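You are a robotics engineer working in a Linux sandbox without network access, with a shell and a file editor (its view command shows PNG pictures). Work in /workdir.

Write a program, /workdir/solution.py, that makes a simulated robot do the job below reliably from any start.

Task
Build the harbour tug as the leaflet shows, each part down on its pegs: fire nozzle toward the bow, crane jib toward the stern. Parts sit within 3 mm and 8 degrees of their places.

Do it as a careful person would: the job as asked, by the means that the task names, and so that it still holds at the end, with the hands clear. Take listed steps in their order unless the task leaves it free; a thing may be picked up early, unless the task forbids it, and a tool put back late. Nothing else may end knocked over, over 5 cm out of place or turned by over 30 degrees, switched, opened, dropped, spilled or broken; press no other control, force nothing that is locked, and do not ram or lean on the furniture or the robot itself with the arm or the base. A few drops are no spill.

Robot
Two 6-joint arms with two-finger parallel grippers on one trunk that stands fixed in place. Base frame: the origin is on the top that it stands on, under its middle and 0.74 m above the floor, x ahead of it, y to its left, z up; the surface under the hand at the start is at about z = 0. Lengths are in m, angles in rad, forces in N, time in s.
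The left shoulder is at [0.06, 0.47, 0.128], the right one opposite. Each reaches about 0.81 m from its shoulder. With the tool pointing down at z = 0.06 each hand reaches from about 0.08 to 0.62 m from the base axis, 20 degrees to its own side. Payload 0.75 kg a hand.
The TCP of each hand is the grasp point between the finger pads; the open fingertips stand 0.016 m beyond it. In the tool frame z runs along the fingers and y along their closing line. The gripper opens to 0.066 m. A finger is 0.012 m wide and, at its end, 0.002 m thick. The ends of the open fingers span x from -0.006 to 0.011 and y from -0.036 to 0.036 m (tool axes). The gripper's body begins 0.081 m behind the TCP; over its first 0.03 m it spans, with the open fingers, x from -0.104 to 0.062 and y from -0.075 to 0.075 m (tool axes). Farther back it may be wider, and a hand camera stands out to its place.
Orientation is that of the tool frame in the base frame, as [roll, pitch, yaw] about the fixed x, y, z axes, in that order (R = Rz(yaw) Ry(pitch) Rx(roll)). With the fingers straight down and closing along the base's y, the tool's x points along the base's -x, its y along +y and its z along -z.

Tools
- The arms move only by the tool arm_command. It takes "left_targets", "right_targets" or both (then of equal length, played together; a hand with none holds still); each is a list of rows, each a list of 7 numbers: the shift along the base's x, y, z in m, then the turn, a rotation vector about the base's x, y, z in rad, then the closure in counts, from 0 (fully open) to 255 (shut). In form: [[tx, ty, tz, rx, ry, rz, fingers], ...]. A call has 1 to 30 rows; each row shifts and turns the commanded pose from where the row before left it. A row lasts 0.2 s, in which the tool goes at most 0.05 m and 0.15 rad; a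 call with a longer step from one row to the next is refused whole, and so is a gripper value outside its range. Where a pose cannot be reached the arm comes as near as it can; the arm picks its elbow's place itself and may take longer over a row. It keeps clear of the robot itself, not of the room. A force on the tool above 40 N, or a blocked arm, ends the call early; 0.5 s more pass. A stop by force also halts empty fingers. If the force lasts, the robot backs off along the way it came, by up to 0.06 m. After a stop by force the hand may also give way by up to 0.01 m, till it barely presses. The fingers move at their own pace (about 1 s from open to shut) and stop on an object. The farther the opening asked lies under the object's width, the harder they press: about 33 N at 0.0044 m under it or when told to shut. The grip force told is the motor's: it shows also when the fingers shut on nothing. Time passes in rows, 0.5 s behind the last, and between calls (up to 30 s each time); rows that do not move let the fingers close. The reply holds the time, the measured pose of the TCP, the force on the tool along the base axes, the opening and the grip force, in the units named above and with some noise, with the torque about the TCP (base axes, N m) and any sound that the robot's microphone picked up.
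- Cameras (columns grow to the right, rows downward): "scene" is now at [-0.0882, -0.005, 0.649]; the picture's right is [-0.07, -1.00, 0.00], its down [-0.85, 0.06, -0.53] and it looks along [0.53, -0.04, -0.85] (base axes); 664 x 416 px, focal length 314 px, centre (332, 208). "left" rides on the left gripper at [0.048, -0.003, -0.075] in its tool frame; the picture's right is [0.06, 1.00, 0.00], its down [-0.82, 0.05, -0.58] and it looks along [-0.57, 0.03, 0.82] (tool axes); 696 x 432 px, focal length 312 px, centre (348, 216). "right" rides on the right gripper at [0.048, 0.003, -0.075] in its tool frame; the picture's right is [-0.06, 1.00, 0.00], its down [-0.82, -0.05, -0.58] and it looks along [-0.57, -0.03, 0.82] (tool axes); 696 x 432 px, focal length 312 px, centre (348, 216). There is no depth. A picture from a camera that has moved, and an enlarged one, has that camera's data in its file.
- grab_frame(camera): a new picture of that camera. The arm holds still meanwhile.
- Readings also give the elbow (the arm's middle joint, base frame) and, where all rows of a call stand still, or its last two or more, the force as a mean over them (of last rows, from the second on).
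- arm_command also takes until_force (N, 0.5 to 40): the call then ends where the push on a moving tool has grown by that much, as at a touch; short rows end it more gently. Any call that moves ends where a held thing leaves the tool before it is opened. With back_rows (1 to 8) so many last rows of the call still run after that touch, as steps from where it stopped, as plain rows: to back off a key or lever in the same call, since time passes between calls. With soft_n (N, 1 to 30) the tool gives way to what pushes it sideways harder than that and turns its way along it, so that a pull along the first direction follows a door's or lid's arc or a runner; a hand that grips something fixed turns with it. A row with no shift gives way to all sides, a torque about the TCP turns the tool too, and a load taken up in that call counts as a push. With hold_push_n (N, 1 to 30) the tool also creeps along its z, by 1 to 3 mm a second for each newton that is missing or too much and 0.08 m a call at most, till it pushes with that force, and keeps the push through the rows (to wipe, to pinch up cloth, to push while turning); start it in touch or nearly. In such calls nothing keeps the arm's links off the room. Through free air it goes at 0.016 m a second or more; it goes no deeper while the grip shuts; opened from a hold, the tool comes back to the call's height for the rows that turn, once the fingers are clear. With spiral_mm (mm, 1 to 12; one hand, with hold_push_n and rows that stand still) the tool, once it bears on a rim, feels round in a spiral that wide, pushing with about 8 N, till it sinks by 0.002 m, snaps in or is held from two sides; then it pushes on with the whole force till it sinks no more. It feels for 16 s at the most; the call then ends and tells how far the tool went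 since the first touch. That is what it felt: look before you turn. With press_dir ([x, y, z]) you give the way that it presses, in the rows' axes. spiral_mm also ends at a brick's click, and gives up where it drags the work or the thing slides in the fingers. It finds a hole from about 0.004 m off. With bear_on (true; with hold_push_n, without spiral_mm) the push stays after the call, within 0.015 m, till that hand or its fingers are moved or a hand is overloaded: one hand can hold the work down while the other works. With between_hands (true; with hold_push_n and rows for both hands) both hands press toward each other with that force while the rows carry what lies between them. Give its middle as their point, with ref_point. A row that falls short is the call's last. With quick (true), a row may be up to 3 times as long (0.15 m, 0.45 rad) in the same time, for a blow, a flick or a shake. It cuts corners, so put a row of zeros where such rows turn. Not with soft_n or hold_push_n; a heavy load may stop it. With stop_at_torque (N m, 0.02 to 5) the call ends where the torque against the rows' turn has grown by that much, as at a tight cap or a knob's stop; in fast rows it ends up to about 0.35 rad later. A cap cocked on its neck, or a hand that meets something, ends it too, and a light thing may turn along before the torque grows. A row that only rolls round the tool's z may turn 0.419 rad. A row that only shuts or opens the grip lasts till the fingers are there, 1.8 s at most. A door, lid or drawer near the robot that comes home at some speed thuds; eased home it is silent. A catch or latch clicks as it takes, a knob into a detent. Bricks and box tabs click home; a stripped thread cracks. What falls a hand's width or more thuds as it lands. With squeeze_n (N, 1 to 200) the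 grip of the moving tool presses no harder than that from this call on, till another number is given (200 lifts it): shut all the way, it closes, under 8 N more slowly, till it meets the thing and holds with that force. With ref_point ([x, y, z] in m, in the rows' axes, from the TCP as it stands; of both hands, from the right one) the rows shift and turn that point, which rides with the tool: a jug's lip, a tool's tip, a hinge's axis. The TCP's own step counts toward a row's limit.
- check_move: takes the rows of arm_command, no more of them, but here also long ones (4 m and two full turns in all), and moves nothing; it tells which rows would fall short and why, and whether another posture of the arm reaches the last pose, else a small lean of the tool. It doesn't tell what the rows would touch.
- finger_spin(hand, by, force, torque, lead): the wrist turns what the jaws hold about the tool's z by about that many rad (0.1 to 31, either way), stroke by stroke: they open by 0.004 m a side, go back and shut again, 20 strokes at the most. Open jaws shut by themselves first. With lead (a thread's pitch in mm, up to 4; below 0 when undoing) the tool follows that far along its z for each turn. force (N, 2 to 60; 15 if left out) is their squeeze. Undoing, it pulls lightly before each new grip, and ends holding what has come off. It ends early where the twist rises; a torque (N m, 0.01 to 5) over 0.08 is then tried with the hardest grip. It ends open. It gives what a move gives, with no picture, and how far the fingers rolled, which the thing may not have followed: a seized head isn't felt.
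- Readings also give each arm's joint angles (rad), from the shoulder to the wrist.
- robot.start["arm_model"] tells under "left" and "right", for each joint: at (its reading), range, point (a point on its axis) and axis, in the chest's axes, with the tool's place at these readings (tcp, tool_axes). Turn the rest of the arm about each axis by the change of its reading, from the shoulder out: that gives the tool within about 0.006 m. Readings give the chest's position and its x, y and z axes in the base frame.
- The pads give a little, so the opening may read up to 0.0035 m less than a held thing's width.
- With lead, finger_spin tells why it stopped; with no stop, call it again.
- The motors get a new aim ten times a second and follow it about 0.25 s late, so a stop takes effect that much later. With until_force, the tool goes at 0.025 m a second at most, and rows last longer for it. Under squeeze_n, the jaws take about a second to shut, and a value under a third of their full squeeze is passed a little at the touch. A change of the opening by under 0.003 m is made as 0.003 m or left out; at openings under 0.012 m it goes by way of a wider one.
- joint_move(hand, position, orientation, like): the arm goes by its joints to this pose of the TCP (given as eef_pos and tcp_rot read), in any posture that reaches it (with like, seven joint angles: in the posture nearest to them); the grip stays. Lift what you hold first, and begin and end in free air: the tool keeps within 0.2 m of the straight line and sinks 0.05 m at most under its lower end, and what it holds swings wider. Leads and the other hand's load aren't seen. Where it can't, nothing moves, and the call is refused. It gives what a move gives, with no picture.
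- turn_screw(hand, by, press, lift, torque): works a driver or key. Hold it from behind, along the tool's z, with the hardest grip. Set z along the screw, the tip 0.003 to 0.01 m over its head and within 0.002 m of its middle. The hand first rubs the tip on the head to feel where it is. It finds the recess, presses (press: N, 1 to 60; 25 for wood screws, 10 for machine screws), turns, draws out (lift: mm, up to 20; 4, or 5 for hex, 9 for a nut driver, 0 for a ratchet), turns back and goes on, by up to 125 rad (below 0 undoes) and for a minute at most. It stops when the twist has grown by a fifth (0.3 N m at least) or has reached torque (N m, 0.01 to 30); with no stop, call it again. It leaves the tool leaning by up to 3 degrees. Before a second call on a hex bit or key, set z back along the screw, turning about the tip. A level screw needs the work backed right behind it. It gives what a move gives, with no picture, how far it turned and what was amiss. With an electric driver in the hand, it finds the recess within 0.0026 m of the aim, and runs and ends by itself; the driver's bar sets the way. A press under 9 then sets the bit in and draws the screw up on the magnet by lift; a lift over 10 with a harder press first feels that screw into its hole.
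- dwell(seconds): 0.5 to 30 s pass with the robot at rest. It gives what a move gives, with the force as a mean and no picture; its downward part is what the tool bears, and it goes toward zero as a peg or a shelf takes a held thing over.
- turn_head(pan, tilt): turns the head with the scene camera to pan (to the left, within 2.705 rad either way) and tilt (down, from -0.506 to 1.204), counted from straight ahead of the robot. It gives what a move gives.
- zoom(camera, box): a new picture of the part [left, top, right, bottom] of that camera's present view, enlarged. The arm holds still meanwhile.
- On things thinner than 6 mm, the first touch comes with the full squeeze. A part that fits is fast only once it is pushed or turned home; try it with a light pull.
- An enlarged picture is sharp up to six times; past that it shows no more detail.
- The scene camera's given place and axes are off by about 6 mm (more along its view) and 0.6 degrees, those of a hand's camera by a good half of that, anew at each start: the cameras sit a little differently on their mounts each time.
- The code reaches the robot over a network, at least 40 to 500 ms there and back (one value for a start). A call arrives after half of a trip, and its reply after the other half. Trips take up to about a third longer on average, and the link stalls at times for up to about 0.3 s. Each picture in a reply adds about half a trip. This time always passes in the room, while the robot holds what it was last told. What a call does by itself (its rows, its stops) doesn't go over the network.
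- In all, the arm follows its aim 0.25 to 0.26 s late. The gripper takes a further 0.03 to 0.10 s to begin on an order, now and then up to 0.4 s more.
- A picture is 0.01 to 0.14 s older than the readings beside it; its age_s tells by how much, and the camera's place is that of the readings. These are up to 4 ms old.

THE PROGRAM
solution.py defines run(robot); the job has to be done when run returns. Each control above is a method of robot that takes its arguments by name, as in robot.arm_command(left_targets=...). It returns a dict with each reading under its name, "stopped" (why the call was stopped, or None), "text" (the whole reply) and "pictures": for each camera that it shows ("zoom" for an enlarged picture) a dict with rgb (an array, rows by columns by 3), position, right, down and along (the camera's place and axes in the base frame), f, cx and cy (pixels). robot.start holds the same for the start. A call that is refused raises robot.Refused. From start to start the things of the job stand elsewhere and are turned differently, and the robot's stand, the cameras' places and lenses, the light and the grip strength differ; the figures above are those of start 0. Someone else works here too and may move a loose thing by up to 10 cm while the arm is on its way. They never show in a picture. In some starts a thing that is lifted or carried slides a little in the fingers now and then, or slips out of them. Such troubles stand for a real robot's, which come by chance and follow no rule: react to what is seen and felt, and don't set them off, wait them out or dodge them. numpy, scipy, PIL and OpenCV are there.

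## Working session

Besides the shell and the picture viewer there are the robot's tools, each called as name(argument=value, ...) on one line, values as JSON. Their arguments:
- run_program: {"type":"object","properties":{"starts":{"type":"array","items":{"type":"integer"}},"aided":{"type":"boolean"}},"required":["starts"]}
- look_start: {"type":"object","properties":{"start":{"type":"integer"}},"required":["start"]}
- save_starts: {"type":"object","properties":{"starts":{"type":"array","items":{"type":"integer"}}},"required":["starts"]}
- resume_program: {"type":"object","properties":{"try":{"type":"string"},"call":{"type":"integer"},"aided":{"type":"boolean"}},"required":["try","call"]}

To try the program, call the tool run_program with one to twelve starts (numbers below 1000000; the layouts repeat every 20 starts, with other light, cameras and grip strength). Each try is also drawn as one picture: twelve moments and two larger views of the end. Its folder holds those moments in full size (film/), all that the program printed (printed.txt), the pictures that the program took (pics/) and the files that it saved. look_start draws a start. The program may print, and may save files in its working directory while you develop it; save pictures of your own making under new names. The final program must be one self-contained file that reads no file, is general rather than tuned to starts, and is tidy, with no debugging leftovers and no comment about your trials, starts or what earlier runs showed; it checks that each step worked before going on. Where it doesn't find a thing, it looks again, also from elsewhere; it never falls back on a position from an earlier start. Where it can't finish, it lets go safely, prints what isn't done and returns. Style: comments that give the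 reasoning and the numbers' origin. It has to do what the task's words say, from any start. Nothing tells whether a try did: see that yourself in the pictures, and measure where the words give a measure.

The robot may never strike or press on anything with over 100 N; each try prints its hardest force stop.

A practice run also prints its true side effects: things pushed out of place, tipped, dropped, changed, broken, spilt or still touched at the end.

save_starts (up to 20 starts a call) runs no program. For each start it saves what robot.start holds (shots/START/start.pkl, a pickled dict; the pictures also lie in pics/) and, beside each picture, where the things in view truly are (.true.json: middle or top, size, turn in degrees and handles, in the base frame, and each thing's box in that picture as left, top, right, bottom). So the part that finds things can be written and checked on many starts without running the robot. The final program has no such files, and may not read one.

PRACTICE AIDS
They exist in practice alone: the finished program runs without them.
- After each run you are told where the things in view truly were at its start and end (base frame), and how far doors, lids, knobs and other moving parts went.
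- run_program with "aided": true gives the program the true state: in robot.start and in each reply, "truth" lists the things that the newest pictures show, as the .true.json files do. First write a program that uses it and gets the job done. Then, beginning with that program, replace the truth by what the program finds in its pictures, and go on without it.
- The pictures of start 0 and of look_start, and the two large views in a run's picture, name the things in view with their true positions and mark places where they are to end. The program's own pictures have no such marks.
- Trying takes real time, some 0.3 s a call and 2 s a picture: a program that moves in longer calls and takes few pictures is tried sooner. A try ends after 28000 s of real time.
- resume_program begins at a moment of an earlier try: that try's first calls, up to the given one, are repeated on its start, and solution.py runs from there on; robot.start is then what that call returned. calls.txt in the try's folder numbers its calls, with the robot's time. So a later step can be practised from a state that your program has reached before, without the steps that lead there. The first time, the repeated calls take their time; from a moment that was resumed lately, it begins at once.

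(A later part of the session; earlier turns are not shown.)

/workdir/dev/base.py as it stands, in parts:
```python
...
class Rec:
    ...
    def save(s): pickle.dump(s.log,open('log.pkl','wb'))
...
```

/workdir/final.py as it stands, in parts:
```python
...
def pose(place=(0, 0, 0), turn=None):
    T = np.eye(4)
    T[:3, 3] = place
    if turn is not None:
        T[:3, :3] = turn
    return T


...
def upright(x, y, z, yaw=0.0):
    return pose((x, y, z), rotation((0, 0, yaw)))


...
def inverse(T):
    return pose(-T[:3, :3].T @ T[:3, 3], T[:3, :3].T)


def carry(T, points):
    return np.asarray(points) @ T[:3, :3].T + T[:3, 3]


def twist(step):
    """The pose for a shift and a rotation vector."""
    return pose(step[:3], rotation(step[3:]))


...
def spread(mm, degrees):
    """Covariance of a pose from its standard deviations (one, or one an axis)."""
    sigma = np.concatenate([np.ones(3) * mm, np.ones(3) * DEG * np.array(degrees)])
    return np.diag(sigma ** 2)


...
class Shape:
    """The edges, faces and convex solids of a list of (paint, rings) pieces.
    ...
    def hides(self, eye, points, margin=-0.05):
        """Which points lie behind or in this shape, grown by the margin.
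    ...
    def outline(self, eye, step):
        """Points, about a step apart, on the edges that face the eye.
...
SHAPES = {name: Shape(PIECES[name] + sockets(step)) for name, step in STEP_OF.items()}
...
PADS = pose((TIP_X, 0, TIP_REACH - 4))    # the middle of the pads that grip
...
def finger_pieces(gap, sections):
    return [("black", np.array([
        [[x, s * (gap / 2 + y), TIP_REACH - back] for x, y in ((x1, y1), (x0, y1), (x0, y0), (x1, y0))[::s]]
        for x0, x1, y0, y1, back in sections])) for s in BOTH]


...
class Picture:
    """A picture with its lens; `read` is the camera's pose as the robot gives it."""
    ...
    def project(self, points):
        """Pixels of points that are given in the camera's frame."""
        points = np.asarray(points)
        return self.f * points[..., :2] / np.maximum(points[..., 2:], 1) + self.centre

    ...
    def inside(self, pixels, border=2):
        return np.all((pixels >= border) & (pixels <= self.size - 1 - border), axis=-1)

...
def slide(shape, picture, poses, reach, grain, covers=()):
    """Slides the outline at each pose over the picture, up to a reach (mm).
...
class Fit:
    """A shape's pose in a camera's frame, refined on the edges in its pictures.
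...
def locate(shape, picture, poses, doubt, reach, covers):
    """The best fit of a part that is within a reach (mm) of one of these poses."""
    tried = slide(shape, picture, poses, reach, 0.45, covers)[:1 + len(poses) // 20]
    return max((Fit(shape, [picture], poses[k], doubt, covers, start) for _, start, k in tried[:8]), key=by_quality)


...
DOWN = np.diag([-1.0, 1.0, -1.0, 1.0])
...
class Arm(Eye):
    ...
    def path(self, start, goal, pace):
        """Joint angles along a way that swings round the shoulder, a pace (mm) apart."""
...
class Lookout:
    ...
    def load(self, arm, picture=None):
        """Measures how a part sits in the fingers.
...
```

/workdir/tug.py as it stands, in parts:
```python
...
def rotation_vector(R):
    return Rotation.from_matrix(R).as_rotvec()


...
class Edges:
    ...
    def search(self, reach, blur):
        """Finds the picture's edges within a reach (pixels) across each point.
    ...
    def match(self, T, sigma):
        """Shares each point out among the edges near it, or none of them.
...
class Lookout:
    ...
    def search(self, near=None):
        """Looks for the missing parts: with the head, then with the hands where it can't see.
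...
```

```bash
cd /workdir; sed -n 1,60p src/30_vision.py | grep -n "def \|class \|self.read" ; grep -n "def \|class " src/35_fit.py; sed -n '/^class Fit/,/def _/p' src/35_fit.py | head -50; sed -n '/^def locate/,/^$/p' src/35_fit.py
```

```text
5:class Picture:
8:    def __init__(self, data):
15:        self.read = pose(1000 * np.array(data["position"]), Rotation.from_matrix(axes).as_matrix())
18:    def project(self, points):
23:    def ray(self, pixel):
26:    def inside(self, pixels, border=2):
29:    def box_round(self, points, border):
37:    def with_pixels(self, rgb, corner):
44:    def crop(self, pixels, border):
49:    def blurred(self, blur):
55:    def colours(self, pixels, blur):
1:def edge_maps(picture, shrink):
13:def slide(shape, picture, poses, reach, grain, covers=()):
40:class Fit:
51:    def __init__(self, shape, pictures, guess, doubt, covers=(), start=None, rough=1.0):
84:def by_quality(fit):
88:def locate(shape, picture, poses, doubt, reach, covers):
class Fit:
    """A shape's pose in a camera's frame, refined on the edges in its pictures.

    `guess` and `doubt` (a covariance in the shape's frame) are what is known
    beforehand. The search begins at `start`, taken to be good to `rough` mm.
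    `quality` is the share of the outline that has an edge under it.
    """

    FINEST = 0.12   # mm; the models are about that true
    RUN = 5.0       # mm of edge that count as one measurement

    def __init__(self, shape, pictures, guess, doubt, covers=(), start=None, rough=1.0):
def locate(shape, picture, poses, doubt, reach, covers):
    """The best fit of a part that is within a reach (mm) of one of these poses."""
    tried = slide(shape, picture, poses, reach, 0.45, covers)[:1 + len(poses) // 20]
    return max((Fit(shape, [picture], poses[k], doubt, covers, start) for _, start, k in tried[:8]), key=by_quality)
```

```bash
cd /workdir; cat > /tmp/cap.py <<'EOF'
import sys,glob,json,pickle; sys.path[:0]=['/workdir','/workdir/dev']
import numpy as np, cv2
from PIL import Image
import final as F
np.set_printoptions(precision=2,suppress=True,linewidth=200)
num=lambda f:int(f.split('/')[-1].split('_')[0])
run='035_start213'
calls=[l.split() for l in open(f'/workdir/runs/{run}/calls.txt')]
shots=[int(l[0]) for l in calls if l[3] in('grab_frame','zoom')]
fs=dict(zip(shots,[f for f in sorted(glob.glob(f'/workdir/runs/{run}/pics/*.png'),key=num) if num(f)>0]))
def pic(n):
    j=json.load(open(fs[n][:-4]+'.json')); j['rgb']=np.array(Image.open(fs[n]).convert('RGB')); return F.Picture(j)
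hull=F.upright(311.5,-151.5,66,-91*F.DEG); cap=F.SHAPES['capstan']
lens=F.pose((48,3,-75),np.array([[-.06,1,0],[-.82,-.05,-.58],[-.57,-.03,.82]]).T)
fing=[(F.Shape(F.finger_pieces(14,F.FINGER)),F.inverse(lens))]
def hullfit(ps):
    g=F.inverse(ps[0].read)@hull; best=None
    for sh in (0,-8,8):
      poses=[F.pose((0,0,sh))@g@F.upright(168,0,0,a*F.DEG)@F.pose((-168,0,0)) for a in range(-6,7,2)]
      for _,T,_ in F.slide(F.HULL,ps[0],poses,30,1.0,fing)[:2]:
        for rough in (2,6):
            f=F.Fit(F.HULL,ps,T,F.spread(15,4),fing,T,rough)
            if best is None or f.quality>best.quality: best=f
    return best
out=[]
for w,z in ((332,333),(339,340),(342,343),(349,350),(506,507),(514,515),(524,525),(536,537),(587,588),(594,595),(604,605)):
    W,Z=pic(w),pic(z); h=hullfit([W,Z])
    poses=[F.inverse(lens)@F.PADS@F.twist((0,0,d,0,s*F.DEG,0))@F.DOWN@F.pose((0,0,-6)) for s in range(-70,71,5) for d in (-3,0,3)]
    r=F.locate(cap,Z,poses,F.spread(6,10),10,fing); c=F.Fit(cap,[Z],r.T,F.spread(4,5),fing)
    rel=F.inverse(h.T)@c.T; cam=F.inverse(h.T)
    print(z,'hull q %.2f'%h.quality,'cam in hull',cam[:3,3],'cap q %.2f'%c.quality,'foot',rel[:3,3],'axis',rel[:3,2], 'cap in cam',c.T[:3,3])
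    if w in (339,514,594): print('    as held before:',(F.inverse(h.T)@last)[:3,3],(F.inverse(h.T)@last)[:3,2])
    last=c.T
    im=Z.rgb.copy()
    for sh,T,col in ((F.HULL,h.T,(255,0,0)),(cap,c.T,(255,255,0))):
        P=sh.outline(F.inverse(T)[:3,3],0.4)[0]; P=P[~sh.hides(F.inverse(T)[:3,3],P)]; S=F.carry(T,P); px=Z.project(S[S[:,2]>5])
        for u,v in px[Z.inside(px)]: cv2.circle(im,(int(round(u)),int(round(v))),1,col,-1)
    out.append(cv2.resize(im,(480,298),interpolation=cv2.INTER_AREA))
out+=[0*out[0]]*(-len(out)%4)
Image.fromarray(np.vstack([np.hstack(out[k:k+4]) for k in range(0,len(out),4)])).save('/tmp/a.png')
EOF
./py /tmp/cap.py
```

```text
333 hull q 0.72 cam in hull [123.41   6.68 129.65] cap q 0.67 foot [168.01   1.07  32.32] axis [-0.01  0.01  1.  ] cap in cam [ -2.51 -19.48 105.39]
340 hull q 0.64 cam in hull [122.51   4.52  97.31] cap q 0.77 foot [168.34  -0.09   2.21] axis [-0.37  0.02  0.93] cap in cam [ -2.51 -15.51 104.49]
    as held before: [165.57   0.08  -0.77] [ 0.01 -0.    1.  ]
343 hull q 0.72 cam in hull [123.27   6.61 129.09] cap q 0.73 foot [171.23   1.47  34.95] axis [-0.44  0.03  0.9 ] cap in cam [ -2.58 -14.36 104.76]
350 hull q 0.71 cam in hull [159.86   5.7  136.31] cap q 0.70 foot [167.9    2.08  31.07] axis [-0.01  0.01  1.  ] cap in cam [ -2.44 -15.47 104.45]
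507 hull q 0.66 cam in hull [148.26   6.16 138.73] cap q 0.74 foot [169.04   0.94  33.28] axis [-0.01  0.    1.  ] cap in cam [ -2.29 -16.35 106.33]
515 hull q 0.68 cam in hull [146.42   4.82 105.47] cap q 0.66 foot [166.66   0.37   1.04] axis [-0.32 -0.01  0.95] cap in cam [ -2.02 -14.16 105.5 ]
    as held before: [164.84   0.17  -0.44] [ 0.02 -0.    1.  ]
525 hull q 0.71 cam in hull [184.16   2.95 136.51] cap q 0.77 foot [169.39   0.9   32.37] axis [-0.06 -0.02  1.  ] cap in cam [ -2.18 -12.2  104.47]
537 hull q 0.70 cam in hull [188.54   4.42 137.7 ] cap q 0.71 foot [169.35   1.12  35.85] axis [-0.14  0.01  0.99] cap in cam [ -2.3  -11.07 103.08]
588 hull q 0.73 cam in hull [196.53   3.74 138.81] cap q 0.74 foot [169.11  -1.69  33.71] axis [-0.01  0.01  1.  ] cap in cam [ -2.18 -14.03 107.83]
595 hull q 0.70 cam in hull [194.07   4.82 105.54] cap q 0.72 foot [168.57   0.08   2.7 ] axis [-0.3   0.02  0.95] cap in cam [ -2.25 -11.59 105.4 ]
    as held before: [165.84   0.19   0.61] [0. 0. 1.]
605 hull q 0.74 cam in hull [215.24  30.37 122.55] cap q 0.70 foot [169.04   0.08  32.01] axis [-0. -0.  1.] cap in cam [ -2.26 -11.68 105.4 ]
```

View /tmp/a.png

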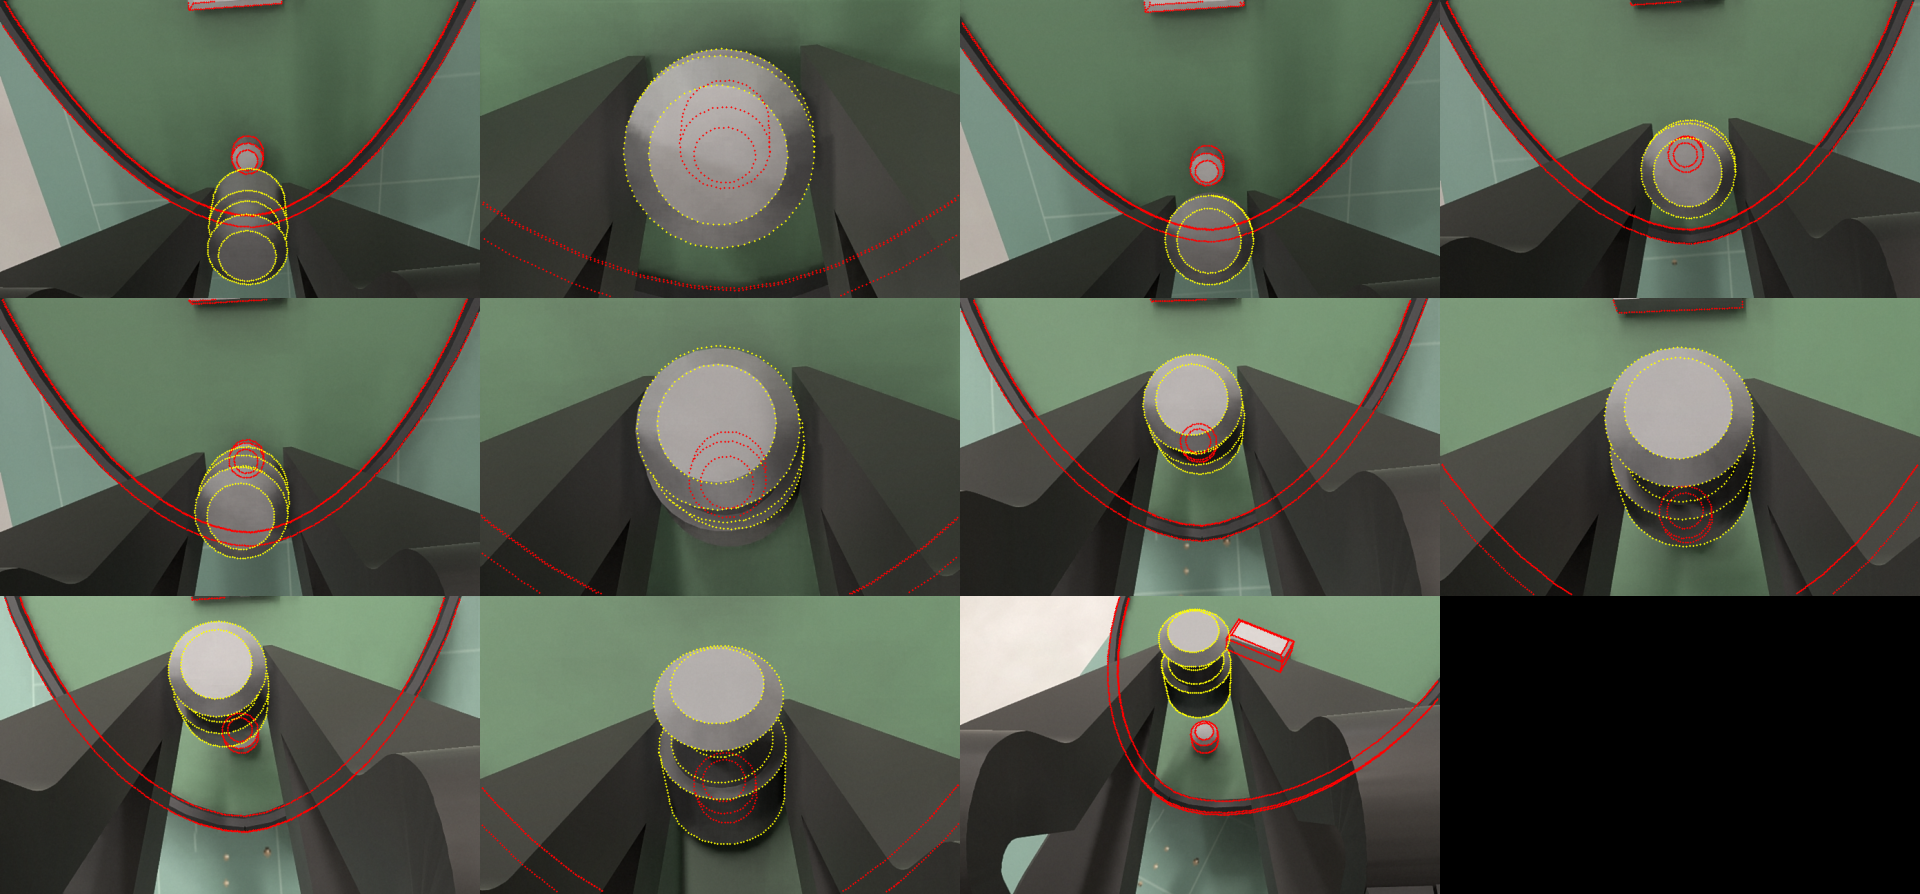

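```bash
cd /workdir; cat >> /tmp/cap.py <<'EOF'
print()
for a,b,capz in ((333,338,(-2.51,-19.48,105.39)),(507,513,(-2.29,-16.35,106.33)),(588,593,(-2.18,-14.03,107.83)),(605,612,(-2.26,-11.68,105.4))):
    A,B=pic(a).read,pic(b).read
    print(a,b,'read foot shift in hull axes',hull[:3,:3].T@(F.carry(B,capz)-F.carry(A,capz)),'turn',hull[:3,:3].T@F.rotation_vector(B[:3,:3]@A[:3,:3].T)/F.DEG)
EOF
sed -i 's/^for w,z in ((332,333).*/for w,z in ((332,333),):/' /tmp/cap.py; ./py /tmp/cap.py | tail -4; ./py - <<'EOF'
import glob,re,collections,numpy as np
rows=[]
vec=lambda l:np.array(re.search(r'\[(.*?)\]',l)[1].split(),float)
for f in sorted(glob.glob('/workdir/runs/02[1-7]_*/notes.txt')):
    L=[l for l in open(f) if re.match(r' *\d+ +(stage 12|pushed|seen|CHECK|PICK|aim moved|MISHAP)',l)]
    for i,l in enumerate(L):
        if 'PICK' in l: name=re.search(r'PICK (.+?) (left|right)',l)[1]
        if 'stage 12' in l and i+1<len(L) and 'pushed' in L[i+1]:
            j=i+1
            while j<len(L) and 'pushed' in L[j]: j+=1
            ok=j+1<len(L) and 'seen' in L[j] and vec(L[j])[2]<2
            rows.append((name,*vec(l)[:2],*vec(L[i+1])[:3],ok))
A=np.array([r[1:] for r in rows],float); m=np.hypot(A[:,0],A[:,1]); p=np.hypot(A[:,2],A[:,3]); ok=A[:,5]>0
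print(len(A),'fail',(~ok).mean())
for lo,hi in ((0,.5),(.5,1),(1,1.5),(1.5,2),(2,3),(3,9)):
    k=(m>=lo)&(m<hi); k2=(p>=lo)&(p<hi); print(lo,hi,'stage miss n',k.sum(),'fail %.2f'%(~ok[k]).mean(),'| miss after first push n',k2.sum(),'fail %.2f'%(~ok[k2]).mean())
EOF
```

```text
333 338 read foot shift in hull axes [ -2.91  -1.44 -33.  ] turn [0.41 0.9  0.81]
507 513 read foot shift in hull axes [ -5.21  -1.45 -33.1 ] turn [0.19 1.09 0.56]
588 593 read foot shift in hull axes [ -4.63   0.55 -31.97] turn [0.38 0.98 0.51]
605 612 read foot shift in hull axes [ -1.53  -0.6  -30.2 ] turn [-1.11  1.43 -0.21]
1242 fail 0.10386473429951691
0 0.5 stage miss n 365 fail 0.06 | miss after first push n 596 fail 0.00
0.5 1 stage miss n 537 fail 0.09 | miss after first push n 426 fail 0.03
1 1.5 stage miss n 223 fail 0.12 | miss after first push n 102 fail 0.26
1.5 2 stage miss n 91 fail 0.20 | miss after first push n 46 fail 0.52
2 3 stage miss n 25 fail 0.52 | miss after first push n 37 fail 0.84
3 9 stage miss n 1 fail 0.00 | miss after first push n 35 fail 0.91
```

```bash
cd /workdir && cmp solution.py runs/031_start200/solution.py && echo "same as validated" && cmp solution.py final.py && echo "same as final" && wc -l solution.py && ls runs | tail -20 && grep -nE "open\(|pickle|np\.load|imread|imwrite|truth|#D" solution.py | head -20
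```

```text
same as validated
same as final
2427 solution.py
031_start209
031_start210
031_start211
032_start206
033_start206
034_start206
035_start212
035_start213
035_start214
035_start215
035_start216
035_start217
035_start218
035_start219
035_start224
035_start229
035_start234
035_start237
036_start213
036_start214
```

```bash
cd /workdir && grep -niE "start [0-9]|trial|earlier run|runs? showed|debug|TODO|XXX" solution.py | head -20; echo ---; sed -n 1,80p solution.py
```

```text
---
"""Builds the harbour tug: twenty parts, each found, picked up and set on its pegs.

A socket finds its peg from about 1.5 mm off, while the arms' readings are off
by millimetres and degrees. So everything is measured by fitting the kit's known
shapes to the edges in pictures:

1. The head finds the hull, and each hand looks at it from several postures,
   which tells how far its joints and its camera read off.
2. The head finds the loose parts; the hands look where it can't see.
3. In the leaflet's order, each part is measured from close by, gripped, and
   measured again in one picture with its pegs. It is pushed home, let go and
   checked. One that can't be set in as it lies is first stood elsewhere.
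4. After any mishap the hands are freed and the step starts again from what is
   then seen; a part that was moved or has fallen is looked for anew.
"""

import collections
import contextlib
import copy
import dataclasses
import functools
import itertools
import math
import re

import cv2
import numpy as np
from scipy.spatial import ConvexHull
from scipy.spatial.transform import Rotation


# --------------------------------------------------------------------------
# Rigid motions. Lengths are in mm throughout; only the robot's calls use m.
# --------------------------------------------------------------------------

UP = np.array([0.0, 0.0, 1.0])
DEG = math.pi / 180


def pose(place=(0, 0, 0), turn=None):
    T = np.eye(4)
    T[:3, 3] = place
    if turn is not None:
        T[:3, :3] = turn
    return T


def rotation(vector):
    return cv2.Rodrigues(np.array(vector, float))[0]


def rotation_vector(R):
    return Rotation.from_matrix(R).as_rotvec()


def upright(x, y, z, yaw=0.0):
    return pose((x, y, z), rotation((0, 0, yaw)))


def raised(T, height):
    return pose((0, 0, height)) @ T


def inverse(T):
    return pose(-T[:3, :3].T @ T[:3, 3], T[:3, :3].T)


def carry(T, points):
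    return np.asarray(points) @ T[:3, :3].T + T[:3, 3]


def twist(step):
    """The pose for a shift and a rotation vector."""
    return pose(step[:3], rotation(step[3:]))


def untwist(T):
    return np.concatenate([T[:3, 3], rotation_vector(T[:3, :3])])
```

```bash
cd /workdir && for d in runs/031_start* runs/035_start*; do cmp -s solution.py $d/solution.py && s=same || s=DIFF; echo "== $d ($s)"; grep -vE "^\s*$" $d/printed.txt | cut -c1-150 | sort | uniq -c | sort -rn | head -8; done
```

```text
== runs/031_start200 (same)
      1 The tug is built.
== runs/031_start201 (same)
      1 The tug is built.
== runs/031_start202 (same)
      1 The tug is built.
== runs/031_start203 (same)
      1 The tug is built.
== runs/031_start204 (same)
      1 The tug is built.
      1 Setback: the right arm was stopped: out of reach.
== runs/031_start205 (same)
      1 The tug is built.
      1 Setback: there is no room to grip the radar.
      1 Setback: the radar can't be set in as it is held.
      1 Setback: the bollard is no longer there.
== runs/031_start206 (same)
      1 The tug is built.
== runs/031_start207 (same)
      1 The tug is built.
      1 Setback: the capstan is no longer there.
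== runs/031_start208 (same)
      1 The tug is built.
      1 Setback: the bollard is no longer there.
== runs/031_start209 (same)
      1 The tug is built.
      1 Setback: the fingers haven't got the deck hatch by its sides.
      1 Setback: the deck hatch is no longer there.
== runs/031_start210 (same)
      1 The tug is built.
      1 Setback: the bollard is no longer there.
== runs/031_start211 (same)
      1 The tug is built.
      1 Setback: the smoke stack can't be set in as it is held.
      1 Setback: the right arm was stopped: out of reach.
      1 Setback: the bollard is no longer there.
== runs/035_start212 (same)
      1 The tug is built.
== runs/035_start213 (same)
      1 The tug is built.
      1 Setback: the right arm was stopped: stopped in row 8 (right hand): the force on the tool passed its limit at 41 N (the readings are from after the sto
      1 Setback: the right arm was stopped: stopped in row 7 (right hand): the force on the tool passed its limit at 40 N (the readings are from after the sto
      1 Setback: the fingers haven't got the capstan by its sides.
      1 Setback: the capstan is no longer there.
      1 Setback: the capstan doesn't lie as it seemed to.
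== runs/035_start214 (same)
      1 The tug is built.
      1 Setback: the right arm was stopped: stopped in row 2 (right hand): the force on the tool passed its limit at 40 N (the readings are from after the sto
      1 Setback: the life raft is no longer there.
      1 Setback: the left arm was stopped: stopped in row 4 (left hand): the held thing left the tool; the commanded pose is now the measured one.
== runs/035_start215 (same)
      1 The tug is built.
== runs/035_start216 (same)
      1 The tug is built.
== runs/035_start217 (same)
      1 The tug is built.
      1 Setback: the bollard is no longer there.
== runs/035_start218 (same)
      1 The tug is built.
      1 Setback: the right arm was stopped: stopped in row 6 (right hand): the held thing left the tool; the commanded pose is now the measured one.
== runs/035_start219 (same)
      1 The tug is built.
      1 Setback: there is no room to grip the roof.
== runs/035_start224 (same)
      1 The tug is built.
      1 Setback: the right arm was stopped: out of reach.
      1 Setback: the capstan is no longer there.
== runs/035_start229 (same)
      1 The tug is built.
== runs/035_start234 (same)
      1 The tug is built.
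      1 Setback: the towing post is no longer there.
== runs/035_start237 (same)
      1 The tug is built.
```

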